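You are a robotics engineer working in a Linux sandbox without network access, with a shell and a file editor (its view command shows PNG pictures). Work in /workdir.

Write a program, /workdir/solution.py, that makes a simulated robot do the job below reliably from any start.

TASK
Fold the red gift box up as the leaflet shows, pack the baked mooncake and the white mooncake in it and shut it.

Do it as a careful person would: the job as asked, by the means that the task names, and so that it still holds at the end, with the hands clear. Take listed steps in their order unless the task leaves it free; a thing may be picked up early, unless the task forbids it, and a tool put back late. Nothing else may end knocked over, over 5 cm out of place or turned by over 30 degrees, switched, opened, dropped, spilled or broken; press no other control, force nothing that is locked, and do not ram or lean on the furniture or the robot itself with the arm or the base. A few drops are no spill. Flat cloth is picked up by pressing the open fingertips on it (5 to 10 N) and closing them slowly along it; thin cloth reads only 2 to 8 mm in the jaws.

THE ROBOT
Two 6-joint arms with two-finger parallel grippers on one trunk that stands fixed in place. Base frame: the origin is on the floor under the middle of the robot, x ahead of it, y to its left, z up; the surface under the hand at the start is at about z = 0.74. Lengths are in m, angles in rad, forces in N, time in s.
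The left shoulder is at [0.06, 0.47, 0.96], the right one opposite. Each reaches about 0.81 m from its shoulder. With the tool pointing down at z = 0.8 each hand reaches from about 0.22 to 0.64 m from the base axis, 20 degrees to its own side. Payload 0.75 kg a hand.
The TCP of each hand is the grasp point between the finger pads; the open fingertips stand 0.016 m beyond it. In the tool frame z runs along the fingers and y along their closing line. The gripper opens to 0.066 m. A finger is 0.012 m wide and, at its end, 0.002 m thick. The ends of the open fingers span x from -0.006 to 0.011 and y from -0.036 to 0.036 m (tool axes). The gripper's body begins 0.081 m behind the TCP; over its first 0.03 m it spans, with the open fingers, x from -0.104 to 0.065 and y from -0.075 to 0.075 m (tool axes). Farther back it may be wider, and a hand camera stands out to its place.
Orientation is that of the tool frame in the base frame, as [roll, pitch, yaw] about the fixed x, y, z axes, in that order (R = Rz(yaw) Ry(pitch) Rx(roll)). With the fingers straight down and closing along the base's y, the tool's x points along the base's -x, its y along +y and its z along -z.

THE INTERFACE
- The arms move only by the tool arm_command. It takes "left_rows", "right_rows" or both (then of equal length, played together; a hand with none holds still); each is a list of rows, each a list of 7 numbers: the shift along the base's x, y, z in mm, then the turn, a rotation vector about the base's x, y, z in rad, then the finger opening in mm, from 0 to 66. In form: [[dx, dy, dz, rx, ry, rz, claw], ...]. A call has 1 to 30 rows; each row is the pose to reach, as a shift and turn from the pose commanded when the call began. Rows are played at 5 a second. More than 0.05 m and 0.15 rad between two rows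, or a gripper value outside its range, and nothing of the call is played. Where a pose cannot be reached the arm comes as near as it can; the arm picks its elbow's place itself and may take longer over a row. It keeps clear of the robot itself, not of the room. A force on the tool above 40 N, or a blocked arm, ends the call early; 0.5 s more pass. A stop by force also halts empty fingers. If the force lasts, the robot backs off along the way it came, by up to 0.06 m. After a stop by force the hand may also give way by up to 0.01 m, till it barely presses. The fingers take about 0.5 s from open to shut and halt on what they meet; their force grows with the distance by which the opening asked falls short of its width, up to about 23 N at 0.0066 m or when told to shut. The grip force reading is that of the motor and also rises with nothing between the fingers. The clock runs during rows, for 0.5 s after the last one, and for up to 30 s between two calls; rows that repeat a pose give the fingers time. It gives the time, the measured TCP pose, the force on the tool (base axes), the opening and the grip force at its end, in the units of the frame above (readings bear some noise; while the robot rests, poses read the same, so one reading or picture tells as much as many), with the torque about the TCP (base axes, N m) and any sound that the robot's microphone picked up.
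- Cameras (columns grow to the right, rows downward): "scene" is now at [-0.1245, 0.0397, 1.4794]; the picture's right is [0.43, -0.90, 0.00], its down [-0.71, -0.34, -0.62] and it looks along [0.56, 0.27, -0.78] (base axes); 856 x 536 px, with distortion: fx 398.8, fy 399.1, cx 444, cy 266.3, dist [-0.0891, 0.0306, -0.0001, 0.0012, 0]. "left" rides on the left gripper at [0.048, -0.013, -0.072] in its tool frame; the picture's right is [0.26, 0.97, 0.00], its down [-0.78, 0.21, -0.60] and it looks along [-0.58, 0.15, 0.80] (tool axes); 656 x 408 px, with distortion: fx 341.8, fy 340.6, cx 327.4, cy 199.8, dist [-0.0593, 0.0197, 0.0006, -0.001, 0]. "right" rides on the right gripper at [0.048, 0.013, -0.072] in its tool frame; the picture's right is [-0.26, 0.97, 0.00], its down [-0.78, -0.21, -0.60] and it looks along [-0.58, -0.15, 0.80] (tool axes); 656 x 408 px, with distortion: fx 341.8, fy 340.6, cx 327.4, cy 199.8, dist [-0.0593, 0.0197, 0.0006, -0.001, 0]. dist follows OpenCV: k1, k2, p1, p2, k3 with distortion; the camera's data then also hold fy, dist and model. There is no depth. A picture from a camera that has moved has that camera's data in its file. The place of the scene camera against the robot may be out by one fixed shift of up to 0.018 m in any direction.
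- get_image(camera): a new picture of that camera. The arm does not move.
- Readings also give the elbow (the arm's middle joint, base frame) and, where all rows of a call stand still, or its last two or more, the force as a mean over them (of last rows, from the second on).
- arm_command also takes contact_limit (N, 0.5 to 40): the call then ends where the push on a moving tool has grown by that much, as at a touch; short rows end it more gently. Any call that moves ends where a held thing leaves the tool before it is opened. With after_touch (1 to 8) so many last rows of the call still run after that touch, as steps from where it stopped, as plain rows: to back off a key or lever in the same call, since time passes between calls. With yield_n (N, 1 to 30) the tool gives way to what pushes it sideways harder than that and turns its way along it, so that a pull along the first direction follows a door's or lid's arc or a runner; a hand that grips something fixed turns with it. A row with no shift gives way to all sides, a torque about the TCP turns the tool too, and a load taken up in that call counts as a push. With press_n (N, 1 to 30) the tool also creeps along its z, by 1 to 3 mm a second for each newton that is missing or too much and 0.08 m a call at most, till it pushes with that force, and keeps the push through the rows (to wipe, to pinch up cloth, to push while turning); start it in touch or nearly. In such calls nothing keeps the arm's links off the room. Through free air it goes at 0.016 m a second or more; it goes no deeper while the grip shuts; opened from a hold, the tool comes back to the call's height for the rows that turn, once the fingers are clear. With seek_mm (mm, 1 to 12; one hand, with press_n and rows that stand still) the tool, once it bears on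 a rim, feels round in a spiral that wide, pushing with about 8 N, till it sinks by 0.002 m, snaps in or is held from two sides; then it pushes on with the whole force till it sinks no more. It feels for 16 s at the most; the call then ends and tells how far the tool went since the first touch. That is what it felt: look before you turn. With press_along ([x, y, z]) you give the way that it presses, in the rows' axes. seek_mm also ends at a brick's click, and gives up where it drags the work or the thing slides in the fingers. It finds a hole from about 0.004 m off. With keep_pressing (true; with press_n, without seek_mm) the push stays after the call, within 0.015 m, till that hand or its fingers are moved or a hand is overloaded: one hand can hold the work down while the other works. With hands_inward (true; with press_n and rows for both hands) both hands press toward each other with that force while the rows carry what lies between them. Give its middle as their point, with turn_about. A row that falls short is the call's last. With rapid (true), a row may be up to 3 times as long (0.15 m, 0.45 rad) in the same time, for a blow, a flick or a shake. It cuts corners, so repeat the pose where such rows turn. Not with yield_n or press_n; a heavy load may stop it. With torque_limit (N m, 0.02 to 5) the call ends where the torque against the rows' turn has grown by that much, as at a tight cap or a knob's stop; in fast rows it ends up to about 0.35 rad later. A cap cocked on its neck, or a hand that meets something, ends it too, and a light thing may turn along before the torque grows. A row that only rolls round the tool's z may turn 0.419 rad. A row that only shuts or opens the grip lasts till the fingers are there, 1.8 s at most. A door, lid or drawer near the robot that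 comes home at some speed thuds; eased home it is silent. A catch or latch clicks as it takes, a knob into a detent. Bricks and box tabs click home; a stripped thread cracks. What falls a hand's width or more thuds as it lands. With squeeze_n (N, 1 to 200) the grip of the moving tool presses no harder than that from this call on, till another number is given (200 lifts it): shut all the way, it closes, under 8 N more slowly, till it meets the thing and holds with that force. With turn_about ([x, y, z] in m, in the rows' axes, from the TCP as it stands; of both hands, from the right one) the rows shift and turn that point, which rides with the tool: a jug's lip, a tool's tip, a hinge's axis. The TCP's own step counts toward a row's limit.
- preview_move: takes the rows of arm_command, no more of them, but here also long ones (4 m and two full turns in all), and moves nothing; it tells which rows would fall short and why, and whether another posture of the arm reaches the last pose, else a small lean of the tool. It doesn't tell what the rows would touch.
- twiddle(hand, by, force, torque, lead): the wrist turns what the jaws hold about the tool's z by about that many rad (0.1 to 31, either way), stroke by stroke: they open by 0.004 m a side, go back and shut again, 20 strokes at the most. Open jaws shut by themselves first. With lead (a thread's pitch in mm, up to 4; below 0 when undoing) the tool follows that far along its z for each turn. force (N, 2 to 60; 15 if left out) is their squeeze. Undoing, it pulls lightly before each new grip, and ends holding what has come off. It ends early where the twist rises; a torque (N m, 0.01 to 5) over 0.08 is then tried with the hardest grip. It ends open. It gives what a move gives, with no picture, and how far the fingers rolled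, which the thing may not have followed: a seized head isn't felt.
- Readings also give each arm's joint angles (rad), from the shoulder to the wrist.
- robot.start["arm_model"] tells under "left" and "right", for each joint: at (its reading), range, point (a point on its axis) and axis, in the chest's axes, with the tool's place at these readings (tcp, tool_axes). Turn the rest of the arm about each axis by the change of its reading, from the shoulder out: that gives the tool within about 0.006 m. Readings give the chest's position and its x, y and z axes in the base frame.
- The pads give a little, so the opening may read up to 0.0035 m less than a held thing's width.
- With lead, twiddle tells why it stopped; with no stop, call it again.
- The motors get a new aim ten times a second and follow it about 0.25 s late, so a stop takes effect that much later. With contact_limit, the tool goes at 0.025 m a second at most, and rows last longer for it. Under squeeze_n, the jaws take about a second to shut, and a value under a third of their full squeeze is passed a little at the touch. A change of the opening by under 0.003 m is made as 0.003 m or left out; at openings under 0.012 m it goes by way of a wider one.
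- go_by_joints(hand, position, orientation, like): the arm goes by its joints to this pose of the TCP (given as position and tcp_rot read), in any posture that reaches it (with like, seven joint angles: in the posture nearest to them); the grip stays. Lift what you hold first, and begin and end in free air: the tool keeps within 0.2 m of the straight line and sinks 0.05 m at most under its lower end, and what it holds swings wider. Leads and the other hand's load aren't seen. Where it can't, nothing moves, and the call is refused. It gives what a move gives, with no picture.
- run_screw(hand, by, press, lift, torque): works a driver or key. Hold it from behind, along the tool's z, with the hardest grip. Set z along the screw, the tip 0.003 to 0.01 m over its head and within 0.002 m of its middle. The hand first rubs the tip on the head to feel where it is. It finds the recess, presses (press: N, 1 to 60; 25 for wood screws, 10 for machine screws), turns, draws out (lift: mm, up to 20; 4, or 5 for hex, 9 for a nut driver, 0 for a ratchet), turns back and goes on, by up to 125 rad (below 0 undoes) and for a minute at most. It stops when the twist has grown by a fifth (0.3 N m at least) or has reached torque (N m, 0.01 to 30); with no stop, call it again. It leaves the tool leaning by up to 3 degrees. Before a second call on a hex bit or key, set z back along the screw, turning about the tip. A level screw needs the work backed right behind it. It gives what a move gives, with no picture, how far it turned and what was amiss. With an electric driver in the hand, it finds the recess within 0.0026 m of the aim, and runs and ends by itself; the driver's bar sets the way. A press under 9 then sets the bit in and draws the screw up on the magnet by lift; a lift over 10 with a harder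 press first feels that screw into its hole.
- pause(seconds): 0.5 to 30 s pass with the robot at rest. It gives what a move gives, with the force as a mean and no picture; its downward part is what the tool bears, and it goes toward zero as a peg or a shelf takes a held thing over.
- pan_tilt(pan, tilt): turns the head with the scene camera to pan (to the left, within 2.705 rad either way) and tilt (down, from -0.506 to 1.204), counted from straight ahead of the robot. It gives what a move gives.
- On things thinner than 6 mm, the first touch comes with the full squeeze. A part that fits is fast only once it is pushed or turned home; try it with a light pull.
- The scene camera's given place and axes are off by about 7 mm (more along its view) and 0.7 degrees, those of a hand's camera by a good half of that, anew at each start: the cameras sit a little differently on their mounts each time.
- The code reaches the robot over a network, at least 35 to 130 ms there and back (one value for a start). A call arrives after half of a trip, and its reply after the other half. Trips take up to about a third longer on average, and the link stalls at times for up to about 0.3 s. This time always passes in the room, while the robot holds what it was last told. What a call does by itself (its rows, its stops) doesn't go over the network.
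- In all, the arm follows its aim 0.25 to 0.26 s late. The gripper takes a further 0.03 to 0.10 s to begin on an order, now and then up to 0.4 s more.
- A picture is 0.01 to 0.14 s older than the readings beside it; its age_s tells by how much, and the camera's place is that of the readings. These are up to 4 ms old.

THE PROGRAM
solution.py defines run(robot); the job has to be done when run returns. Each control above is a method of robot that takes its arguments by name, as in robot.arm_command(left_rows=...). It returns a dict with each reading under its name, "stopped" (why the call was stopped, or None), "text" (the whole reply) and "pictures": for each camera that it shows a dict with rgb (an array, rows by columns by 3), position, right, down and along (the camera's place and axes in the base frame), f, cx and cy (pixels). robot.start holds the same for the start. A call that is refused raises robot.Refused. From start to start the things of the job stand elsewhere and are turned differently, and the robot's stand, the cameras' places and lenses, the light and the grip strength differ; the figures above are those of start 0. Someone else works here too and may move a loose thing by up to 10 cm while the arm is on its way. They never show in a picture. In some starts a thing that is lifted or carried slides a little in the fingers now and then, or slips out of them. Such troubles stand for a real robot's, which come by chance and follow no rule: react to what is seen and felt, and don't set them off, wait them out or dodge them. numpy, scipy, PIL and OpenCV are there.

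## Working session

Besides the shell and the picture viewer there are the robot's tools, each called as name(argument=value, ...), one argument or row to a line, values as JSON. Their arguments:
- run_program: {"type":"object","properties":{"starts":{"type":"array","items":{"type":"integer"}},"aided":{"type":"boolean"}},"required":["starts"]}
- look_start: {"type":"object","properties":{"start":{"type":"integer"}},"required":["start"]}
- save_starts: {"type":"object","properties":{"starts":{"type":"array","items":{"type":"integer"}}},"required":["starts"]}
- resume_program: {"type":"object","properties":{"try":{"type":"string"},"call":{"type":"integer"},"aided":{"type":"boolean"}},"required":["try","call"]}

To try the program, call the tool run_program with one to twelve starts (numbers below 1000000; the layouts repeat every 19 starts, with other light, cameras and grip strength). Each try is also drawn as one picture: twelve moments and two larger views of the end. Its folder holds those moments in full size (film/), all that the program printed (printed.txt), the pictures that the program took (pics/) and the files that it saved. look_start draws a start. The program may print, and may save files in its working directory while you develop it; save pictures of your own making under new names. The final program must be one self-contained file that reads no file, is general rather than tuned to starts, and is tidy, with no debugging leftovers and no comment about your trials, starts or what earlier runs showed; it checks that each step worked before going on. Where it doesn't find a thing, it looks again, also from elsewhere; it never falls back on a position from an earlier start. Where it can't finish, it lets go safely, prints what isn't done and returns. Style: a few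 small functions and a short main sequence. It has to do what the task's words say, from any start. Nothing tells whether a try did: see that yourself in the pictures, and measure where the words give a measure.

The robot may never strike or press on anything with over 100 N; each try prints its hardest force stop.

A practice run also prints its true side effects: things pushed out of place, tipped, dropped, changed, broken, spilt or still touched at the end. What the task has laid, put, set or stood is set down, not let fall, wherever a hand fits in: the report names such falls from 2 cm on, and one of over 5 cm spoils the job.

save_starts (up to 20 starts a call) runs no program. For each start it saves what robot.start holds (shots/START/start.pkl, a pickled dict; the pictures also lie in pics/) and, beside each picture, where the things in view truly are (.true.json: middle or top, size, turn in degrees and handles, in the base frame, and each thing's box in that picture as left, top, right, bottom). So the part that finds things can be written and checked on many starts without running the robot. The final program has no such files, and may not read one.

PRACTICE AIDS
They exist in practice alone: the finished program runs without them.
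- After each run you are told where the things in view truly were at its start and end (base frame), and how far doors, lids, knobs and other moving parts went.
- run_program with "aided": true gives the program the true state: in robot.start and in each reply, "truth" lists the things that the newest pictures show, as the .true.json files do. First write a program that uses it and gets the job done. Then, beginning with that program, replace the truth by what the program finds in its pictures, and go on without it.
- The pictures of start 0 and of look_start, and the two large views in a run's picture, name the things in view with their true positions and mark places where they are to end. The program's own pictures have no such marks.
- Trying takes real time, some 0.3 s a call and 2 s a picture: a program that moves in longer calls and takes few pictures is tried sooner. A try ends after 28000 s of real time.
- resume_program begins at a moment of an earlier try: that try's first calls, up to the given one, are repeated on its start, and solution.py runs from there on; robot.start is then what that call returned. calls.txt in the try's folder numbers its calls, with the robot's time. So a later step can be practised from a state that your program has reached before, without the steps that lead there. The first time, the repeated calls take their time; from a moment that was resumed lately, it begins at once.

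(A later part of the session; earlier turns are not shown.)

run_program(
  starts=[43,40,57,53,58,45,54,41],
  aided=true,
)

```text
start 43: the program ran to its end; ended at 1928 s after 952 calls; force stops 0; side effects: none; picture: runs/102_start43/film.png
truly, at the start (base frame, m): red gift box middle [0.353, 0.338, 0.741], turned -92.0 degrees; baked mooncake middle [0.35, 0.093, 0.755], turned -165.0 degrees; red gift box inside top [0.354, 0.338, 0.743], turned -92.0 degrees; white mooncake middle [0.372, -0.035, 0.755], turned -83.0 degrees; red gift box right front ear middle [0.272, 0.234, 0.741], turned to -0.0 degrees (shut 90.0, open 0.0); red gift box right side middle [0.349, 0.231, 0.741], turned to -0.0 degrees (shut 90.0, open 0.0); red gift box left side middle [0.356, 0.446, 0.741], turned to -0.0 degrees (shut 90.0, open 0.0); red gift box left front ear middle [0.279, 0.448, 0.741], turned to -0.0 degrees (shut 90.0, open 0.0); red gift box left back ear middle [0.433, 0.443, 0.741], turned to 0.0 degrees (shut 90.0, open 0.0); red gift box right back ear middle [0.426, 0.229, 0.741], turned to 0.0 degrees (shut 90.0, open 0.0); red gift box front wall middle [0.275, 0.341, 0.741], turned to -0.0 degrees (shut 90.0, open 0.0); red gift box wall top middle [0.247, 0.342, 0.741], turned to -0.0 degrees (shut 90.0, open 0.0); red gift box back wall middle [0.43, 0.336, 0.741], turned to -0.0 degrees (shut 90.0, open 0.0); red gift box inner wall middle [0.218, 0.343, 0.741], turned to -0.0 degrees (shut 90.0, open 0.0); red gift box left lid wing middle [0.507, 0.428, 0.741], turned to 0.0 degrees (shut 90.0, open 0.0); red gift box right lid wing middle [0.501, 0.239, 0.741], turned to 0.0 degrees (shut 90.0, open 0.0)
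truly, at the end (base frame, m): red gift box middle [0.391, -0.079, 0.741], turned -2.0 degrees; red gift box wall top middle [0.39, -0.127, 0.793], turned to 85.8 degrees (shut 90.0, open 0.0); red gift box front wall middle [0.389, -0.131, 0.767], turned to 89.4 degrees (shut 90.0, open 0.0); red gift box inner wall middle [0.39, -0.123, 0.768], turned to 93.3 degrees (shut 90.0, open 0.0); red gift box lid flap middle [0.39, -0.119, 0.769], turned to 86.0 degrees (shut 90.0, open 0.0); red gift box left side middle [0.31, -0.076, 0.767], turned to 90.2 degrees (shut 90.0, open 0.0); red gift box left lid wing middle [0.315, -0.071, 0.774], turned to 92.5 degrees (shut 90.0, open 0.0); red gift box lid middle [0.391, -0.072, 0.791], turned to 93.7 degrees (shut 90.0, open 0.0); red gift box right front ear middle [0.442, -0.129, 0.767], turned to 89.6 degrees (shut 90.0, open 0.0); red gift box right lid wing middle [0.466, -0.076, 0.774], turned to 97.6 degrees (shut 90.0, open 0.0); red gift box right side middle [0.472, -0.081, 0.767], turned to 90.3 degrees (shut 90.0, open 0.0); red gift box back wall middle [0.393, -0.026, 0.767], turned to 87.6 degrees (shut 90.0, open 0.0); red gift box right back ear middle [0.445, -0.032, 0.767], turned to 89.5 degrees (shut 90.0, open 0.0); altar set leaflet middle [0.589, -0.109, 0.873], turned 92.0 degrees; gift box leaflet middle [0.598, 0.68, 0.873], turned -90.0 degrees
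truly, parts that move: red gift box right front ear turns from 90 (shut) to 0 (open) degrees: -0 at the start, -82 to 167.2 on the way, 89.6 at the end; red gift box right side turns from 90 (shut) to 0 (open) degrees: -0 at the start, -0 to 160.5 on the way, 90.3 at the end; red gift box left side turns from 90 (shut) to 0 (open) degrees: -0 at the start, -0 to 151.4 on the way, 90.2 at the end; red gift box left front ear turns from 90 (shut) to 0 (open) degrees: -0 at the start, -39.8 to 166 on the way, 89.6 at the end; red gift box left back ear turns from 90 (shut) to 0 (open) degrees: 0 at the start, -47.2 to 163.4 on the way, 89.5 at the end; red gift box right back ear turns from 90 (shut) to 0 (open) degrees: 0 at the start, -74.9 to 167 on the way, 89.5 at the end; red gift box front wall turns from 90 (shut) to 0 (open) degrees: -0 at the start, -1.2 to 90.5 on the way, 89.4 at the end; red gift box wall top turns from 90 (shut) to 0 (open) degrees: -0 at the start, -0 to 98.1 on the way, 85.8 at the end
TROUBLE fold_ear ('fear+',) the box is not where it was | bear+=-41 bear-=-24 fear+=14 fear-=-20 inner=-2 side+=94 side-=89 top=5 
TROUBLE raise_back () the box is not where it was |  box [388. -82. 742.] -1 t0
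TROUBLE raise_back () the box is not where it was |  box [388. -82. 742.] -1 t0
TROUBLE raise_back () the box is not where it was |  box [388. -82. 742.] -1 t0
TROUBLE raise_back () the box is not where it was |  box [380. -54. 741.] -1 t0
shut back=90 flap=84 lid=91 | back=87.6 lid=93.7 flap=86.0 wing+=97.6 wing-=92.5 bear-=89.5 front=89.4 tab [-43.99, 1.03]

start 40: the program ran to its end; ended at 1505 s after 750 calls; force stops 0; side effects: none; picture: runs/102_start40/film.png
truly, at the start (base frame, m): red gift box middle [0.37, 0.329, 0.741], turned 56.0 degrees; baked mooncake middle [0.439, -0.107, 0.755], turned -16.0 degrees; red gift box inside top [0.369, 0.33, 0.743], turned 56.0 degrees; white mooncake middle [0.292, 0.063, 0.755], turned -56.0 degrees; red gift box left side middle [0.31, 0.24, 0.741], turned to -0.0 degrees (shut 90.0, open 0.0); red gift box back wall middle [0.306, 0.372, 0.741], turned to -0.0 degrees (shut 90.0, open 0.0); red gift box left back ear middle [0.247, 0.283, 0.741], turned to 0.0 degrees (shut 90.0, open 0.0); red gift box front wall middle [0.434, 0.286, 0.741], turned to -0.0 degrees (shut 90.0, open 0.0); red gift box left front ear middle [0.375, 0.197, 0.741], turned to -0.0 degrees (shut 90.0, open 0.0); red gift box wall top middle [0.458, 0.27, 0.741], turned to -0.0 degrees (shut 90.0, open 0.0); red gift box left lid wing middle [0.192, 0.335, 0.741], turned to 0.0 degrees (shut 90.0, open 0.0); red gift box lid middle [0.246, 0.412, 0.741], turned to -0.0 degrees (shut 90.0, open 0.0); red gift box right side middle [0.43, 0.418, 0.741], turned to -0.0 degrees (shut 90.0, open 0.0); red gift box inner wall middle [0.482, 0.254, 0.741], turned to -0.0 degrees (shut 90.0, open 0.0); red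 gift box right back ear middle [0.366, 0.461, 0.741], turned to 0.0 degrees (shut 90.0, open 0.0); red gift box right front ear middle [0.494, 0.375, 0.741], turned to -0.0 degrees (shut 90.0, open 0.0)
truly, at the end (base frame, m): red gift box middle [0.397, -0.062, 0.741], turned 1.0 degrees; red gift box wall top middle [0.398, -0.111, 0.793], turned to 85.5 degrees (shut 90.0, open 0.0); red gift box front wall middle [0.398, -0.114, 0.767], turned to 89.5 degrees (shut 90.0, open 0.0); red gift box inner wall middle [0.398, -0.107, 0.768], turned to 93.7 degrees (shut 90.0, open 0.0); red gift box lid flap middle [0.397, -0.103, 0.77], turned to 86.6 degrees (shut 90.0, open 0.0); red gift box left lid wing middle [0.32, -0.059, 0.774], turned to 92.8 degrees (shut 90.0, open 0.0); red gift box left side middle [0.315, -0.064, 0.767], turned to 90.3 degrees (shut 90.0, open 0.0); red gift box lid middle [0.397, -0.055, 0.792], turned to 93.1 degrees (shut 90.0, open 0.0); red gift box left back ear middle [0.343, -0.015, 0.767], turned to 89.5 degrees (shut 90.0, open 0.0); red gift box right lid wing middle [0.472, -0.056, 0.775], turned to 96.0 degrees (shut 90.0, open 0.0); red gift box right side middle [0.478, -0.061, 0.767], turned to 90.5 degrees (shut 90.0, open 0.0); red gift box back wall middle [0.396, -0.01, 0.767], turned to 87.6 degrees (shut 90.0, open 0.0); red gift box right back ear middle [0.448, -0.013, 0.767], turned to 89.5 degrees (shut 90.0, open 0.0); altar set leaflet middle [0.599, -0.126, 0.873], turned 89.0 degrees; gift box leaflet middle [0.601, 0.626, 0.873], turned -90.0 degrees
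truly, parts that move: red gift box left side turns from 90 (shut) to 0 (open) degrees: -0 at the start, -0 to 155.6 on the way, 90.3 at the end; red gift box back wall turns from 90 (shut) to 0 (open) degrees: -0 at the start, -0.1 to 90.5 on the way, 87.6 at the end; red gift box left back ear turns from 90 (shut) to 0 (open) degrees: 0 at the start, -61.4 to 164.4 on the way, 89.5 at the end; red gift box front wall turns from 90 (shut) to 0 (open) degrees: -0 at the start, -0.3 to 90.6 on the way, 89.5 at the end; red gift box left front ear turns from 90 (shut) to 0 (open) degrees: -0 at the start, -56 to 164.8 on the way, 89.6 at the end; red gift box wall top turns from 90 (shut) to 0 (open) degrees: -0 at the start, -0 to 98.1 on the way, 85.5 at the end; red gift box left lid wing turns from 90 (shut) to 0 (open) degrees: 0 at the start, 0 to 163.5 on the way, 92.8 at the end; red gift box lid turns from 90 (shut) to 0 (open) degrees: -0 at the start, -1.6 to 93.1 on the way, 93.1 at the end
shut back=90 flap=84 lid=91 | back=87.6 lid=93.1 flap=86.6 wing+=96.0 wing-=92.8 front=89.5 tab [-44.09, 1.05]

start 57: the program ran to its end; ended at 1023 s after 448 calls; force stops 0; side effects: none; picture: runs/102_start57/film.png
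truly, at the start (base frame, m): red gift box middle [0.414, 0.255, 0.741], turned 141.0 degrees; baked mooncake middle [0.396, -0.024, 0.755], turned 17.0 degrees; red gift box inside top [0.413, 0.254, 0.743], turned 141.0 degrees; white mooncake middle [0.411, -0.13, 0.755], turned -55.0 degrees; red gift box front wall middle [0.463, 0.315, 0.741], turned to -0.0 degrees (shut 90.0, open 0.0); red gift box wall top middle [0.481, 0.338, 0.741], turned to -0.0 degrees (shut 90.0, open 0.0); red gift box right side middle [0.331, 0.322, 0.741], turned to -0.0 degrees (shut 90.0, open 0.0); red gift box back wall middle [0.366, 0.195, 0.741], turned to -0.0 degrees (shut 90.0, open 0.0); red gift box right front ear middle [0.38, 0.383, 0.741], turned to -0.0 degrees (shut 90.0, open 0.0); red gift box inner wall middle [0.499, 0.36, 0.741], turned to -0.0 degrees (shut 90.0, open 0.0); red gift box left side middle [0.498, 0.188, 0.741], turned to -0.0 degrees (shut 90.0, open 0.0); red gift box right back ear middle [0.283, 0.262, 0.741], turned to 0.0 degrees (shut 90.0, open 0.0); red gift box left front ear middle [0.546, 0.248, 0.741], turned to -0.0 degrees (shut 90.0, open 0.0); red gift box left back ear middle [0.45, 0.128, 0.741], turned to 0.0 degrees (shut 90.0, open 0.0); red gift box lid middle [0.321, 0.139, 0.741], turned to -0.0 degrees (shut 90.0, open 0.0); red gift box right lid wing middle [0.246, 0.196, 0.741], turned to 0.0 degrees (shut 90.0, open 0.0)
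truly, at the end (base frame, m): red gift box middle [0.366, 0.011, 0.741], turned 3.0 degrees; baked mooncake middle [0.438, -0.187, 0.755], turned 16.0 degrees; red gift box inside top [0.366, 0.012, 0.743], turned 3.0 degrees; white mooncake middle [0.339, -0.184, 0.755], turned -55.0 degrees; red gift box right side middle [0.447, 0.015, 0.767], turned to 91.2 degrees (shut 90.0, open 0.0); red gift box right back ear middle [0.461, 0.086, 0.767], turned to -40.7 degrees (shut 90.0, open 0.0); red gift box back wall middle [0.362, 0.088, 0.742], turned to 0.0 degrees (shut 90.0, open 0.0); red gift box right front ear middle [0.47, -0.054, 0.767], turned to -41.0 degrees (shut 90.0, open 0.0); red gift box left side middle [0.26, 0.005, 0.748], turned to 14.1 degrees (shut 90.0, open 0.0); red gift box front wall middle [0.37, -0.066, 0.742], turned to 0.1 degrees (shut 90.0, open 0.0); red gift box left back ear middle [0.256, 0.081, 0.748], turned to 0.7 degrees (shut 90.0, open 0.0); red gift box lid middle [0.357, 0.16, 0.742], turned to -0.0 degrees (shut 90.0, open 0.0); red gift box wall top middle [0.372, -0.095, 0.742], turned to 7.5 degrees (shut 90.0, open 0.0); red gift box left front ear middle [0.264, -0.073, 0.748], turned to 0.2 degrees (shut 90.0, open 0.0); red gift box inner wall middle [0.374, -0.123, 0.746], turned to -0.6 degrees (shut 90.0, open 0.0); red gift box right lid wing middle [0.452, 0.168, 0.742], turned to 0.2 degrees (shut 90.0, open 0.0)
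truly, parts that move: red gift box front wall turns from 90 (shut) to 0 (open) degrees: -0 at the start, -0.2 to 0.2 on the way, 0.1 at the end; red gift box wall top turns from 90 (shut) to 0 (open) degrees: -0 at the start, -0 to 7.5 on the way, 7.5 at the end; red gift box right side turns from 90 (shut) to 0 (open) degrees: -0 at the start, -0 to 160.5 on the way, 91.2 at the end; red gift box back wall turns from 90 (shut) to 0 (open) degrees: -0 at the start, -0 to 0.2 on the way, 0 at the end; red gift box right front ear turns from 90 (shut) to 0 (open) degrees: -0 at the start, -76.8 to 0.2 on the way, -41 at the end; red gift box inner wall turns from 90 (shut) to 0 (open) degrees: -0 at the start, -1.5 to -0 on the way, -0.6 at the end; red gift box left side turns from 90 (shut) to 0 (open) degrees: -0 at the start, -0 to 37.1 on the way, 14.1 at the end; red gift box right back ear turns from 90 (shut) to 0 (open) degrees: 0 at the start, -75.7 to 0.3 on the way, -40.7 at the end
TROUBLE crease ('side-',) no room to fold the side- | bear+=-41 fear+=-41 side+=92 side-=14 top=8 box [356.  50. 742.] 4 t0
TROUBLE crease ('side-',) no room to fold the side- | bear+=-41 side+=92 side-=14 top=8 box [356.  50. 742.] 4 t0
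TROUBLE crease ('side-',) no room to fold the side- | bear+=-41 fear+=-41 side+=91 side-=14 top=8 box [363.  22. 741.] 4 t0
TROUBLE crease ('side-',) no room to fold the side- | bear+=-41 fear+=-41 side+=91 side-=14 top=8 box [352.  63. 741.] 3 t0
TROUBLE crease ('side-',) no room to fold the side- | bear+=-41 fear+=-41 side+=91 side-=14 top=8 box [369.  45. 741.] 3 t0
TROUBLE crease ('side-',) no room to fold the side- | bear+=-41 fear+=-41 side+=91 side-=14 top=8 box [366.  11. 741.] 3 t0
Not done (no room to fold the side-): crease side-, fold_ear fear+, fold_ear bear+, fold_ear fear-, fold_ear bear-, crease front,

start 53: the program ran to its end; ended at 1446 s after 703 calls; force stops 0; side effects: none; picture: runs/102_start53/film.png
truly, at the start (base frame, m): red gift box middle [0.422, 0.168, 0.741], turned -74.0 degrees; baked mooncake middle [0.483, -0.116, 0.755], turned 177.0 degrees; red gift box inside top [0.423, 0.169, 0.743], turned -74.0 degrees; white mooncake middle [0.385, -0.075, 0.755], turned 59.0 degrees; red gift box left side middle [0.391, 0.271, 0.741], turned to -0.0 degrees (shut 90.0, open 0.0); red gift box left back ear middle [0.465, 0.292, 0.741], turned to 0.0 degrees (shut 90.0, open 0.0); red gift box left front ear middle [0.317, 0.249, 0.741], turned to -0.0 degrees (shut 90.0, open 0.0); red gift box back wall middle [0.496, 0.19, 0.741], turned to -0.0 degrees (shut 90.0, open 0.0); red gift box front wall middle [0.347, 0.146, 0.741], turned to -0.0 degrees (shut 90.0, open 0.0); red gift box wall top middle [0.32, 0.138, 0.741], turned to -0.0 degrees (shut 90.0, open 0.0); red gift box left lid wing middle [0.54, 0.301, 0.741], turned to 0.0 degrees (shut 90.0, open 0.0); red gift box inner wall middle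 [0.292, 0.13, 0.741], turned to -0.0 degrees (shut 90.0, open 0.0); red gift box lid middle [0.565, 0.21, 0.741], turned to -0.0 degrees (shut 90.0, open 0.0); red gift box right side middle [0.452, 0.065, 0.741], turned to -0.0 degrees (shut 90.0, open 0.0); red gift box right back ear middle [0.525, 0.087, 0.741], turned to 0.0 degrees (shut 90.0, open 0.0); red gift box right front ear middle [0.377, 0.043, 0.741], turned to -0.0 degrees (shut 90.0, open 0.0)
truly, at the end (base frame, m): red gift box middle [0.415, -0.07, 0.741], turned 2.0 degrees; red gift box wall top middle [0.416, -0.118, 0.792], turned to 91.3 degrees (shut 90.0, open 0.0); red gift box front wall middle [0.417, -0.122, 0.767], turned to 89.4 degrees (shut 90.0, open 0.0); red gift box inner wall middle [0.416, -0.114, 0.767], turned to 87.9 degrees (shut 90.0, open 0.0); red gift box lid flap middle [0.416, -0.11, 0.769], turned to 86.0 degrees (shut 90.0, open 0.0); red gift box left side middle [0.334, -0.073, 0.767], turned to 90.5 degrees (shut 90.0, open 0.0); red gift box left lid wing middle [0.338, -0.067, 0.774], turned to 90.1 degrees (shut 90.0, open 0.0); red gift box lid middle [0.415, -0.063, 0.791], turned to 93.7 degrees (shut 90.0, open 0.0); red gift box right front ear middle [0.468, -0.116, 0.767], turned to 89.6 degrees (shut 90.0, open 0.0); red gift box left back ear middle [0.36, -0.023, 0.767], turned to 89.5 degrees (shut 90.0, open 0.0); red gift box back wall middle [0.413, -0.017, 0.767], turned to 87.6 degrees (shut 90.0, open 0.0); red gift box right lid wing middle [0.489, -0.062, 0.774], turned to 97.7 degrees (shut 90.0, open 0.0); red gift box right side middle [0.496, -0.067, 0.767], turned to 91.0 degrees (shut 90.0, open 0.0); red gift box right back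 ear middle [0.466, -0.02, 0.766], turned to 89.5 degrees (shut 90.0, open 0.0); altar set leaflet middle [0.691, -0.23, 0.873], turned 90.0 degrees; gift box leaflet middle [0.694, 0.522, 0.873], turned -90.0 degrees
truly, parts that move: red gift box left side turns from 90 (shut) to 0 (open) degrees: -0 at the start, -0 to 159 on the way, 90.5 at the end; red gift box left back ear turns from 90 (shut) to 0 (open) degrees: 0 at the start, -72 to 167.5 on the way, 89.5 at the end; red gift box left front ear turns from 90 (shut) to 0 (open) degrees: -0 at the start, -72 to 167.2 on the way, 89.6 at the end; red gift box back wall turns from 90 (shut) to 0 (open) degrees: -0 at the start, -0.1 to 90.6 on the way, 87.6 at the end; red gift box front wall turns from 90 (shut) to 0 (open) degrees: -0 at the start, -0.1 to 90.5 on the way, 89.4 at the end; red gift box wall top turns from 90 (shut) to 0 (open) degrees: -0 at the start, -0.1 to 97.7 on the way, 91.3 at the end; red gift box left lid wing turns from 90 (shut) to 0 (open) degrees: 0 at the start, 0 to 164.6 on the way, 90.1 at the end; red gift box inner wall turns from 90 (shut) to 0 (open) degrees: -0 at the start, -1.2 to 108.7 on the way, 87.9 at the end
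shut back=90 flap=84 lid=91 | back=87.6 lid=93.7 flap=86.0 wing+=97.7 wing-=90.1 front=89.4 tab [-44.06, 0.38]

start 58: the program ran to its end; ended at 1348 s after 644 calls; force stops 0; side effects: none; picture: runs/102_start58/film.png
truly, at the start (base frame, m): red gift box middle [0.438, 0.278, 0.741], turned -101.0 degrees; baked mooncake middle [0.492, 0.054, 0.755], turned 72.0 degrees; red gift box inside top [0.44, 0.277, 0.743], turned -101.0 degrees; white mooncake middle [0.375, 0.058, 0.755], turned -150.0 degrees; red gift box left front ear middle [0.383, 0.398, 0.741], turned to -0.0 degrees (shut 90.0, open 0.0); red gift box left side middle [0.459, 0.383, 0.741], turned to -0.0 degrees (shut 90.0, open 0.0); red gift box wall top middle [0.334, 0.298, 0.741], turned to -0.0 degrees (shut 90.0, open 0.0); red gift box front wall middle [0.362, 0.293, 0.741], turned to -0.0 degrees (shut 90.0, open 0.0); red gift box inner wall middle [0.306, 0.304, 0.741], turned to -0.0 degrees (shut 90.0, open 0.0); red gift box left back ear middle [0.534, 0.368, 0.741], turned to 0.0 degrees (shut 90.0, open 0.0); red gift box back wall middle [0.514, 0.263, 0.741], turned to -0.0 degrees (shut 90.0, open 0.0); gift box leaflet middle [0.58, 0.666, 0.873], turned -94.0 degrees; red gift box left lid wing middle [0.605, 0.341, 0.741], turned to 0.0 degrees (shut 90.0, open 0.0); red gift box right front ear middle [0.341, 0.188, 0.741], turned to -0.0 degrees (shut 90.0, open 0.0); red gift box right side middle [0.417, 0.172, 0.741], turned to -0.0 degrees (shut 90.0, open 0.0); red gift box lid middle [0.585, 0.249, 0.741], turned to -0.0 degrees (shut 90.0, open 0.0)
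truly, at the end (base frame, m): red gift box middle [0.431, 0.06, 0.742], turned -4.0 degrees; baked mooncake middle [0.444, -0.184, 0.755], turned 72.0 degrees; red gift box inside top [0.431, 0.062, 0.743], turned -4.0 degrees; white mooncake middle [0.347, -0.188, 0.755], turned -150.0 degrees; red gift box left side middle [0.347, 0.066, 0.767], turned to 84.1 degrees (shut 90.0, open 0.0); red gift box left front ear middle [0.372, 0.017, 0.77], turned to 92.4 degrees (shut 90.0, open 0.0); red gift box left back ear middle [0.379, 0.111, 0.77], turned to 92.8 degrees (shut 90.0, open 0.0); red gift box inner wall middle [0.423, -0.049, 0.801], turned to 2.0 degrees (shut 90.0, open 0.0); red gift box wall top middle [0.424, -0.032, 0.778], turned to 10.6 degrees (shut 90.0, open 0.0); red gift box front wall middle [0.425, -0.011, 0.758], turned to 41.1 degrees (shut 90.0, open 0.0); red gift box right front ear middle [0.48, 0.009, 0.767], turned to 92.1 degrees (shut 90.0, open 0.0); red gift box right back ear middle [0.487, 0.102, 0.767], turned to 94.0 degrees (shut 90.0, open 0.0); red gift box back wall middle [0.436, 0.137, 0.742], turned to -0.0 degrees (shut 90.0, open 0.0); red gift box right side middle [0.512, 0.054, 0.767], turned to 89.5 degrees (shut 90.0, open 0.0); red gift box left lid wing middle [0.348, 0.218, 0.742], turned to 0.4 degrees (shut 90.0, open 0.0); red gift box lid middle [0.442, 0.209, 0.742], turned to 0.4 degrees (shut 90.0, open 0.0)
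truly, parts that move: red gift box left front ear turns from 90 (shut) to 0 (open) degrees: -0 at the start, -71.3 to 166 on the way, 92.4 at the end; red gift box left side turns from 90 (shut) to 0 (open) degrees: -0 at the start, -0 to 158.8 on the way, 84.1 at the end; red gift box wall top turns from 90 (shut) to 0 (open) degrees: -0 at the start, -0.1 to 26.3 on the way, 10.6 at the end; red gift box front wall turns from 90 (shut) to 0 (open) degrees: -0 at the start, -0.2 to 78.6 on the way, 41.1 at the end; red gift box inner wall turns from 90 (shut) to 0 (open) degrees: -0 at the start, -1.1 to 12.9 on the way, 2 at the end; red gift box left back ear turns from 90 (shut) to 0 (open) degrees: 0 at the start, -71.3 to 165 on the way, 92.8 at the end; red gift box back wall turns from 90 (shut) to 0 (open) degrees: -0 at the start, -0.1 to 0.2 on the way, -0 at the end; red gift box left lid wing turns from 90 (shut) to 0 (open) degrees: 0 at the start, 0 to 0.4 on the way, 0.4 at the end
TROUBLE lock_front () the box is not where it was | bear+=94 bear-=93 fear+=92 fear-=92 front=43 inner=3 side+=90 side-=84 top=12 
TROUBLE lock_front () cannot make out the box's front and top and inner | bear+=94 bear-=93 fear+=92 fear-=92 front=41 inner=2 sid
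TROUBLE lock_front () cannot make out the box's front and top and inner | bear+=94 bear-=93 fear+=92 fear-=92 front=41 inner=2 sid
TROUBLE lock_front () cannot make out the box's front and top and inner | bear+=94 bear-=93 fear+=92 fear-=92 front=41 inner=2 sid
TROUBLE lock_front () the box is not where it was | bear+=94 bear-=93 fear+=92 fear-=92 front=46 inner=2 side+=90 side-=84 top=12 
TROUBLE lock_front () cannot make out the box's front and top and inner | bear+=94 bear-=93 fear+=92 fear-=92 front=41 inner=2 sid
Not done (cannot make out the box's front and top and inner): lock_front, lift_edge wing+, lift_edge wing-, lift_edge flap, crease

start 45: the program ran to its end; ended at 1490 s after 726 calls; force stops 0; side effects: none; picture: runs/102_start45/film.png
truly, at the start (base frame, m): red gift box middle [0.469, 0.355, 0.741], turned -105.0 degrees; baked mooncake middle [0.485, 0.03, 0.755], turned -172.0 degrees; red gift box inside top [0.47, 0.354, 0.743], turned -105.0 degrees; white mooncake middle [0.378, -0.022, 0.755], turned 160.0 degrees; red gift box wall top middle [0.366, 0.383, 0.741], turned to -0.0 degrees (shut 90.0, open 0.0); red gift box front wall middle [0.394, 0.376, 0.741], turned to -0.0 degrees (shut 90.0, open 0.0); red gift box inner wall middle [0.339, 0.391, 0.741], turned to -0.0 degrees (shut 90.0, open 0.0); red gift box left front ear middle [0.422, 0.479, 0.741], turned to -0.0 degrees (shut 90.0, open 0.0); red gift box left side middle [0.497, 0.458, 0.741], turned to -0.0 degrees (shut 90.0, open 0.0); red gift box right front ear middle [0.365, 0.272, 0.741], turned to -0.0 degrees (shut 90.0, open 0.0); red gift box back wall middle [0.543, 0.334, 0.741], turned to -0.0 degrees (shut 90.0, open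 0.0); red gift box right side middle [0.44, 0.252, 0.741], turned to -0.0 degrees (shut 90.0, open 0.0); red gift box left back ear middle [0.571, 0.438, 0.741], turned to 0.0 degrees (shut 90.0, open 0.0); red gift box right back ear middle [0.514, 0.231, 0.741], turned to 0.0 degrees (shut 90.0, open 0.0); red gift box lid middle [0.612, 0.315, 0.741], turned to -0.0 degrees (shut 90.0, open 0.0); red gift box left lid wing middle [0.64, 0.405, 0.741], turned to 0.0 degrees (shut 90.0, open 0.0)
truly, at the end (base frame, m): red gift box middle [0.414, -0.063, 0.741], turned 3.0 degrees; red gift box wall top middle [0.417, -0.112, 0.793], turned to 86.3 degrees (shut 90.0, open 0.0); red gift box front wall middle [0.417, -0.115, 0.767], turned to 89.4 degrees (shut 90.0, open 0.0); red gift box inner wall middle [0.416, -0.108, 0.768], turned to 92.9 degrees (shut 90.0, open 0.0); red gift box left side middle [0.333, -0.067, 0.767], turned to 90.5 degrees (shut 90.0, open 0.0); red gift box lid flap middle [0.416, -0.104, 0.767], turned to 84.7 degrees (shut 90.0, open 0.0); red gift box left lid wing middle [0.337, -0.061, 0.773], turned to 88.8 degrees (shut 90.0, open 0.0); red gift box lid middle [0.414, -0.056, 0.79], turned to 95.0 degrees (shut 90.0, open 0.0); red gift box left back ear middle [0.36, -0.017, 0.767], turned to 89.5 degrees (shut 90.0, open 0.0); red gift box back wall middle [0.412, -0.011, 0.767], turned to 87.7 degrees (shut 90.0, open 0.0); red gift box right lid wing middle [0.49, -0.055, 0.773], turned to 94.4 degrees (shut 90.0, open 0.0); red gift box right side middle [0.496, -0.06, 0.767], turned to 90.5 degrees (shut 90.0, open 0.0)
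truly, parts that move: red gift box wall top turns from 90 (shut) to 0 (open) degrees: -0 at the start, -0.1 to 97.9 on the way, 86.3 at the end; red gift box front wall turns from 90 (shut) to 0 (open) degrees: -0 at the start, -0 to 90.6 on the way, 89.4 at the end; red gift box inner wall turns from 90 (shut) to 0 (open) degrees: -0 at the start, -0.8 to 109.2 on the way, 92.9 at the end; red gift box left front ear turns from 90 (shut) to 0 (open) degrees: -0 at the start, -71.7 to 166.4 on the way, 89.6 at the end; red gift box left side turns from 90 (shut) to 0 (open) degrees: -0 at the start, -0 to 158.9 on the way, 90.5 at the end; red gift box right front ear turns from 90 (shut) to 0 (open) degrees: -0 at the start, -78 to 165.7 on the way, 89.6 at the end; red gift box back wall turns from 90 (shut) to 0 (open) degrees: -0 at the start, -0.3 to 90.6 on the way, 87.7 at the end; red gift box right side turns from 90 (shut) to 0 (open) degrees: -0 at the start, -0 to 160.8 on the way, 90.5 at the end
shut back=90 flap=84 lid=92 | back=87.7 lid=95.0 flap=84.7 wing+=94.4 wing-=88.8 front=89.4 tab [-44.08, 0.97]

start 54: the program ran to its end; ended at 1430 s after 709 calls; force stops 0; side effects: none; picture: runs/102_start54/film.png
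truly, at the start (base frame, m): red gift box middle [0.441, 0.205, 0.741], turned -12.0 degrees; baked mooncake middle [0.414, -0.091, 0.755], turned -27.0 degrees; red gift box inside top [0.441, 0.207, 0.743], turned -12.0 degrees; white mooncake middle [0.461, -0.22, 0.755], turned -89.0 degrees; red gift box left front ear middle [0.32, 0.152, 0.741], turned to -0.0 degrees (shut 90.0, open 0.0); red gift box left side middle [0.336, 0.228, 0.741], turned to -0.0 degrees (shut 90.0, open 0.0); red gift box front wall middle [0.425, 0.13, 0.741], turned to -0.0 degrees (shut 90.0, open 0.0); red gift box wall top middle [0.419, 0.101, 0.741], turned to -0.0 degrees (shut 90.0, open 0.0); red gift box inner wall middle [0.413, 0.074, 0.741], turned to -0.0 degrees (shut 90.0, open 0.0); red gift box left back ear middle [0.353, 0.303, 0.741], turned to 0.0 degrees (shut 90.0, open 0.0); red gift box back wall middle [0.457, 0.281, 0.741], turned to -0.0 degrees (shut 90.0, open 0.0); red gift box left lid wing middle [0.381, 0.373, 0.741], turned to 0.0 degrees (shut 90.0, open 0.0); red gift box right front ear middle [0.529, 0.107, 0.741], turned to -0.0 degrees (shut 90.0, open 0.0); red gift box right side middle [0.546, 0.182, 0.741], turned to -0.0 degrees (shut 90.0, open 0.0); red gift box lid middle [0.473, 0.351, 0.741], turned to -0.0 degrees (shut 90.0, open 0.0); red gift box right back ear middle [0.562, 0.258, 0.741], turned to 0.0 degrees (shut 90.0, open 0.0)
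truly, at the end (base frame, m): red gift box middle [0.401, -0.076, 0.741], turned 1.0 degrees; red gift box wall top middle [0.401, -0.125, 0.793], turned to 89.1 degrees (shut 90.0, open 0.0); red gift box front wall middle [0.402, -0.128, 0.767], turned to 89.4 degrees (shut 90.0, open 0.0); red gift box inner wall middle [0.401, -0.121, 0.767], turned to 90.1 degrees (shut 90.0, open 0.0); red gift box lid flap middle [0.401, -0.116, 0.767], turned to 85.0 degrees (shut 90.0, open 0.0); red gift box left side middle [0.319, -0.078, 0.767], turned to 90.4 degrees (shut 90.0, open 0.0); red gift box left lid wing middle [0.324, -0.072, 0.773], turned to 92.2 degrees (shut 90.0, open 0.0); red gift box lid middle [0.4, -0.069, 0.79], turned to 94.7 degrees (shut 90.0, open 0.0); red gift box right front ear middle [0.453, -0.123, 0.767], turned to 89.6 degrees (shut 90.0, open 0.0); red gift box back wall middle [0.4, -0.023, 0.767], turned to 87.7 degrees (shut 90.0, open 0.0); red gift box right lid wing middle [0.475, -0.069, 0.773], turned to 97.7 degrees (shut 90.0, open 0.0); red gift box right side middle [0.482, -0.074, 0.767], turned to 90.4 degrees (shut 90.0, open 0.0); red gift box right back ear middle [0.452, -0.027, 0.767], turned to 89.5 degrees (shut 90.0, open 0.0); altar set leaflet middle [0.691, -0.23, 0.873], turned 90.0 degrees; gift box leaflet middle [0.699, 0.53, 0.873], turned -90.0 degrees
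truly, parts that move: red gift box left front ear turns from 90 (shut) to 0 (open) degrees: -0 at the start, -71.6 to 166.9 on the way, 89.6 at the end; red gift box left side turns from 90 (shut) to 0 (open) degrees: -0 at the start, -0 to 158.9 on the way, 90.4 at the end; red gift box front wall turns from 90 (shut) to 0 (open) degrees: -0 at the start, -0.2 to 90.6 on the way, 89.4 at the end; red gift box wall top turns from 90 (shut) to 0 (open) degrees: -0 at the start, -0.1 to 98.4 on the way, 89.1 at the end; red gift box inner wall turns from 90 (shut) to 0 (open) degrees: -0 at the start, -1.4 to 110.4 on the way, 90.1 at the end; red gift box left back ear turns from 90 (shut) to 0 (open) degrees: 0 at the start, -71.6 to 163.3 on the way, 89.5 at the end; red gift box back wall turns from 90 (shut) to 0 (open) degrees: -0 at the start, -0.4 to 90.5 on the way, 87.7 at the end; red gift box left lid wing turns from 90 (shut) to 0 (open) degrees: 0 at the start, -3.8 to 164.7 on the way, 92.2 at the end
shut back=90 flap=84 lid=92 | back=87.7 lid=94.7 flap=85.0 wing+=97.7 wing-=92.2 front=89.4 tab [-44.06, 0.64]

start 41: the program ran to its end; ended at 1499 s after 744 calls; force stops 0; side effects: none; picture: runs/102_start41/film.png
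truly, at the start (base frame, m): red gift box middle [0.429, 0.227, 0.741], turned -102.0 degrees; baked mooncake middle [0.336, 0.006, 0.755], turned 37.0 degrees; red gift box inside top [0.431, 0.227, 0.743], turned -102.0 degrees; white mooncake middle [0.435, -0.06, 0.755], turned 73.0 degrees; red gift box left side middle [0.451, 0.332, 0.741], turned to -0.0 degrees (shut 90.0, open 0.0); red gift box left back ear middle [0.526, 0.316, 0.741], turned to 0.0 degrees (shut 90.0, open 0.0); red gift box left front ear middle [0.375, 0.347, 0.741], turned to -0.0 degrees (shut 90.0, open 0.0); red gift box back wall middle [0.505, 0.211, 0.741], turned to -0.0 degrees (shut 90.0, open 0.0); red gift box front wall middle [0.353, 0.243, 0.741], turned to -0.0 degrees (shut 90.0, open 0.0); red gift box left lid wing middle [0.597, 0.289, 0.741], turned to 0.0 degrees (shut 90.0, open 0.0); red gift box wall top middle [0.325, 0.248, 0.741], turned to -0.0 degrees (shut 90.0, open 0.0); red gift box inner wall middle [0.297, 0.254, 0.741], turned to -0.0 degrees (shut 90.0, open 0.0); red gift box lid middle [0.575, 0.197, 0.741], turned to -0.0 degrees (shut 90.0, open 0.0); gift box leaflet middle [0.628, 0.58, 0.873], turned -92.0 degrees; red gift box right side middle [0.407, 0.122, 0.741], turned to -0.0 degrees (shut 90.0, open 0.0); red gift box right back ear middle [0.482, 0.107, 0.741], turned to 0.0 degrees (shut 90.0, open 0.0)
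truly, at the end (base frame, m): red gift box middle [0.401, -0.07, 0.741], turned 0.0 degrees; red gift box wall top middle [0.401, -0.119, 0.793], turned to 87.8 degrees (shut 90.0, open 0.0); red gift box front wall middle [0.401, -0.122, 0.767], turned to 89.4 degrees (shut 90.0, open 0.0); red gift box inner wall middle [0.401, -0.115, 0.768], turned to 91.4 degrees (shut 90.0, open 0.0); red gift box lid flap middle [0.401, -0.11, 0.766], turned to 84.1 degrees (shut 90.0, open 0.0); red gift box left side middle [0.32, -0.07, 0.767], turned to 90.4 degrees (shut 90.0, open 0.0); red gift box left lid wing middle [0.325, -0.064, 0.772], turned to 92.9 degrees (shut 90.0, open 0.0); red gift box lid middle [0.401, -0.063, 0.79], turned to 95.6 degrees (shut 90.0, open 0.0); red gift box left back ear middle [0.348, -0.022, 0.767], turned to 89.5 degrees (shut 90.0, open 0.0); red gift box back wall middle [0.401, -0.017, 0.767], turned to 87.7 degrees (shut 90.0, open 0.0); red gift box right lid wing middle [0.476, -0.065, 0.772], turned to 95.8 degrees (shut 90.0, open 0.0); red gift box right side middle [0.482, -0.07, 0.767], turned to 91.0 degrees (shut 90.0, open 0.0); red gift box right back ear middle [0.454, -0.022, 0.766], turned to 89.5 degrees (shut 90.0, open 0.0); altar set leaflet middle [0.641, -0.18, 0.873], turned 90.0 degrees; gift box leaflet middle [0.628, 0.58, 0.873], turned -92.0 degrees
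truly, parts that move: red gift box left side turns from 90 (shut) to 0 (open) degrees: -0 at the start, -0 to 158.8 on the way, 90.4 at the end; red gift box left back ear turns from 90 (shut) to 0 (open) degrees: 0 at the start, -71.3 to 163.1 on the way, 89.5 at the end; red gift box left front ear turns from 90 (shut) to 0 (open) degrees: -0 at the start, -71.3 to 166.7 on the way, 89.6 at the end; red gift box back wall turns from 90 (shut) to 0 (open) degrees: -0 at the start, -0.1 to 90.5 on the way, 87.7 at the end; red gift box front wall turns from 90 (shut) to 0 (open) degrees: -0 at the start, -0.2 to 90.5 on the way, 89.4 at the end; red gift box left lid wing turns from 90 (shut) to 0 (open) degrees: 0 at the start, 0 to 164.1 on the way, 92.9 at the end; red gift box wall top turns from 90 (shut) to 0 (open) degrees: -0 at the start, -0 to 96.3 on the way, 87.8 at the end; red gift box inner wall turns from 90 (shut) to 0 (open) degrees: -0 at the start, -1.4 to 110.1 on the way, 91.4 at the end
shut back=90 flap=84 lid=93 | back=87.7 lid=95.6 flap=84.1 wing+=95.8 wing-=92.9 front=89.4 tab [-44.07, 0.79]
```

```bash
cd /workdir; for k in 43 40 57 53 58 45 54 41; do echo $k $(grep "^edge" runs/102_start$k/log.txt | tr '\n' ' '); done; awk '/^== 9/,0' runs/102_start58/log.txt | cut -c1-190 | head -40; cat dev/looks.py
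```

```text
43 edge [ 198. -200. 740.] 0.33 0.09 edge [ 228. -298. 740.] 0.40 0.26
40 edge [ 198. -200. 740.] 0.31 0.08 edge [ 228. -352. 740.] 0.40 0.23
57 edge [ 198. -200. 740.] 0.39 0.12 edge [ 228. -348. 740.] 0.40 0.21
53 edge [ 300. -200. 740.] 0.40 0.07 edge [ 330. -450. 740.] 0.40 0.23
58 edge [ 294. -200. 740.] 0.40 0.10 edge [ 324. -296. 740.] 0.40 0.24
45 edge [ 292. -200. 740.] 0.40 0.10 edge [ 322. -240. 740.] 0.40 0.26
54 edge [ 302. -200. 740.] 0.40 0.11 edge [ 332. -448. 740.] 0.40 0.25
41 edge [ 248. -200. 740.] 0.40 0.10 edge [ 278. -396. 740.] 0.40 0.23
== 9 crease front t=923 cpu 133 wall 1185
look 99 l n 8 share 0.19 mis 0.01 step [ 0.6  0.3 -0.1] [0. 0. 0.] bear+=94 bear-=93 fear+=93 fear-=94 side+=88 side-=85 top=7
   drag [23. -0.] to [405.  50.] miss [-5. -8.] yaw -2 -4 l touch -1.2 lag [8.6 6.5] dz 0.1 F [-9.  4. 15.] reach 441
  plan  | r cost 0.39 tilt 18 az -94 cam 176 | l cost 0.52 tilt 15 az 81 cam -99
look 101 l n 75 share 0.56 mis 0.00 step [-0.   0.8  0.8] [-0.  -0.   0.1] bear+=94 bear-=93 fear+=93 fear-=94 side+=88 side-=85 top=7
   before bear+=93 bear-=93 fear+=94 fear-=94 side+=90 side-=85 top=7 | bear+=94 bear-=93 fear+=92 fear-=93 side+=90 side-=84 top=8 box [398.  41. 741.] -4 t0
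 end r tip [ -3.9 -49.9 102.8] err [-4.   5.9  6.7] gap 27 F [-5.7 -7.3  0.8] | bear+=94 bear-=93 fear+=92 fear-=93 side+=90 side-=84 top=9 box [398.  41. 741.] -4 t0
 end r tip [ -3.9 -49.9 102.8] err [-4.   5.9  6.7] gap 27 F [-5.7 -7.3  0.8] | bear+=94 bear-=93 fear+=92 fear-=93 side+=90 side-=84 top=9 box [398.  41. 741.] -4 t0
[0.5 7.  0.2]
front seen bear+=94 bear-=93 fear+=93 fear-=93 side+=89 side-=84 top=7 | bear+=94 bear-=93 fear+=92 fear-=93 side+=90 side-=84 top=9 box [397.  43. 741.] -4 t0
  plan  | r cost 0.39 tilt 18 az -94 cam 176 | l cost 0.51 tilt 15 az 80 cam -100
look 104 l n 81 share 0.63 mis 0.00 step [-1.2 -0.1 -0.2] [-0. -0. -0.] bear+=95 bear-=93 fear+=93 fear-=93 side+=89 side-=84 top=7
   before bear+=94 bear-=93 fear+=93 fear-=93 side+=89 side-=84 top=8 | bear+=94 bear-=93 fear+=92 fear-=93 side+=90 side-=84 top=9 box [397.  43. 741.] -4 t0
 end r tip [ -3.1 -50.3 102.6] err [-3.2  6.2  6.7] gap 29 F [-5.3 -7.8  0.2] | bear+=94 bear-=93 fear+=92 fear-=93 front=14 side+=90 side-=84 top=8 box [397.  43. 741.] -4 t0
 end r tip [ -3.1 -50.3 102.6] err [-3.2  6.2  6.7] gap 29 F [-5.3 -7.8  0.2] | bear+=94 bear-=93 fear+=92 fear-=93 front=14 side+=90 side-=84 top=8 box [397.  43. 741.] -4 t0
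[0.5 7.  0.2]
front seen bear+=94 bear-=93 fear+=94 fear-=93 front=14 side+=89 side-=84 top=8 | bear+=94 bear-=93 fear+=92 fear-=93 front=14 side+=90 side-=84 top=8 box [396.  45. 741.] -4 t0
  plan  | r cost 0.39 tilt 18 az -94 cam 176 | l cost 0.51 tilt 15 az 80 cam -100
look 107 l n 89 share 0.65 mis 0.00 step [-0.7  0.   0.1] [-0.  -0.1  0.1] bear+=95 bear-=93 fear+=94 fear-=93 front=14 side+=89 side-=84 top=8
   before bear+=94 bear-=93 fear+=94 fear-=93 front=14 side+=90 side-=84 top=7 | bear+=94 bear-=93 fear+=92 fear-=93 front=14 side+=90 side-=84 top=8 box [395.  45. 741.] -4 t0
 end r tip [  0.1 -53.8 101.5] err [-0.1  2.1  5.4] gap 27 F [-5.3 -9.6 -0.2] | bear+=94 bear-=93 fear+=92 fear-=92 front=78 inner=5 side+=90 side-=84 top=16 box [396.  45. 741.] -4 t0
 end r tip [  0.1 -53.8 101.5] err [-0.1  2.1  5.4] gap 27 F [-5.3 -9.6 -0.2] | bear+=94 bear-=93 fear+=92 fear-=92 front=78 inner=5 side+=90 side-=84 top=16 box [396.  45. 741.] -4 t0
[0.4 7.  0.2]
front seen bear+=94 bear-=93 fear+=93 fear-=92 front=42 side+=88 side-=84 top=9 | bear+=94 bear-=93 fear+=92 fear-=92 front=41 side+=90 side-=84 top=10 box [394.  47. 742.] -4 t0
== 10 lock_front t=1039 cpu 152 wall 1319
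  plan  | r cost 0.83 tilt 30 az -94 cam 176 | l cost 0.44 tilt 40 az 82 cam -98
look 110 l n 115 share 0.70 mis 0.01 step [-0.2 -1.7 -0.7] [ 0.1 -0.   0.1] bear+=94 bear-=93 fear+=93 fear-=92 front=42 side+=90 side-=84 top=9
 rolled front=41.6 top=9.8 inner=1.3 fear+=92.2 fear-=92.5 side+=89.5 side-=84.1 tab [-125.76, 82.28]
 seat front=32.1 top=9.8 inner=1.3 fear+=92.2 fear-=92.5 side+=89.5 side-=84.1 tab [-138.09, 68.93]
 shut 0.0 front=32.1 top=9.8 inner=1.3 fear+=92.2 fear-=92.5 side+=89.5 side-=84.1 tab [-138.09, 68.93]
 tilt 6 0.0 front=32.1 top=9.8 inner=1.3 fear+=92.2 fear-=92.5 side+=89.5 side-=84.1 tab [-138.09, 68.93] 0
 tilt -6 0.0 front=32.1 top=9.8 inner=1.3 fear+=92.1 fear-=92.5 side+=89.5 side-=84.1 tab [-138.09, 68.93] 0
 tilt 4 0.0 front=32.1 top=9.8 inner=1.3 fear+=92.1 fear-=92.5 side+=89.5 side-=84.1 tab [-138.09, 68.93] 0
 tilt -7 0.0 front=32.1 top=9.8 inner=1.3 fear+=92.1 fear-=92.5 side+=89.5 side-=84.1 tab [-138.09, 68.93] 0
 open front=32.1 top=9.8 inner=1.3 fear+=92.1 fear-=92.5 side+=89.5 side-=84.1 tab [-138.09, 68.93]
 press front=32.1 top=9.8 inner=1.3 fear+=92.1 fear-=92.5 side+=89.5 side-=84.1 tab [-138.09, 68.93] 0
look 112 r n 241 share 0.80 mis 0.07 step [ 4.1 -0.6 -0.2] [ 0.   0.1 -0.2] bear+=94 bear-=93 fear+=92 fear-=92 front=31 inner=-4 side+=89 side-=84 top=90
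  plan  | r cost 0.62 tilt 14 az -139 cam -6 | l cost 0.40 tilt 40 az 82 cam -98
look 113 l n 112 share 0.69 mis 0.02 step [ 0.9 -0.8 -0.4] [ 0.1  0.  -0. ] front=31
look 114 r n 184 share 0.53 mis 0.14 step [-3.5 -6.7 -2.7] [-0.4  1.  -1.8] front=32
import sys,glob,cv2,numpy as np
d=sorted(glob.glob(f'/workdir/runs/{int(sys.argv[1]):03d}_start'+(sys.argv[2] if sys.argv[2]!='-' else '*')))[0]
ids=[int(x) for x in sys.argv[3:]]
fs=[f'{d}/look{i:03d}.jpg' for i in ids] if ids else sorted(glob.glob(d+'/look*.jpg'))[-6:]
ims=[cv2.imread(f) for f in fs]; ims=[i for i in ims if i is not None]
c=min(len(ims),2 if len(ims)<=4 else 3)
while len(ims)%c: ims.append(ims[0]*0)
cv2.imwrite('/tmp/a.png',np.vstack([np.hstack(ims[i:i+c]) for i in range(0,len(ims),c)]))
```

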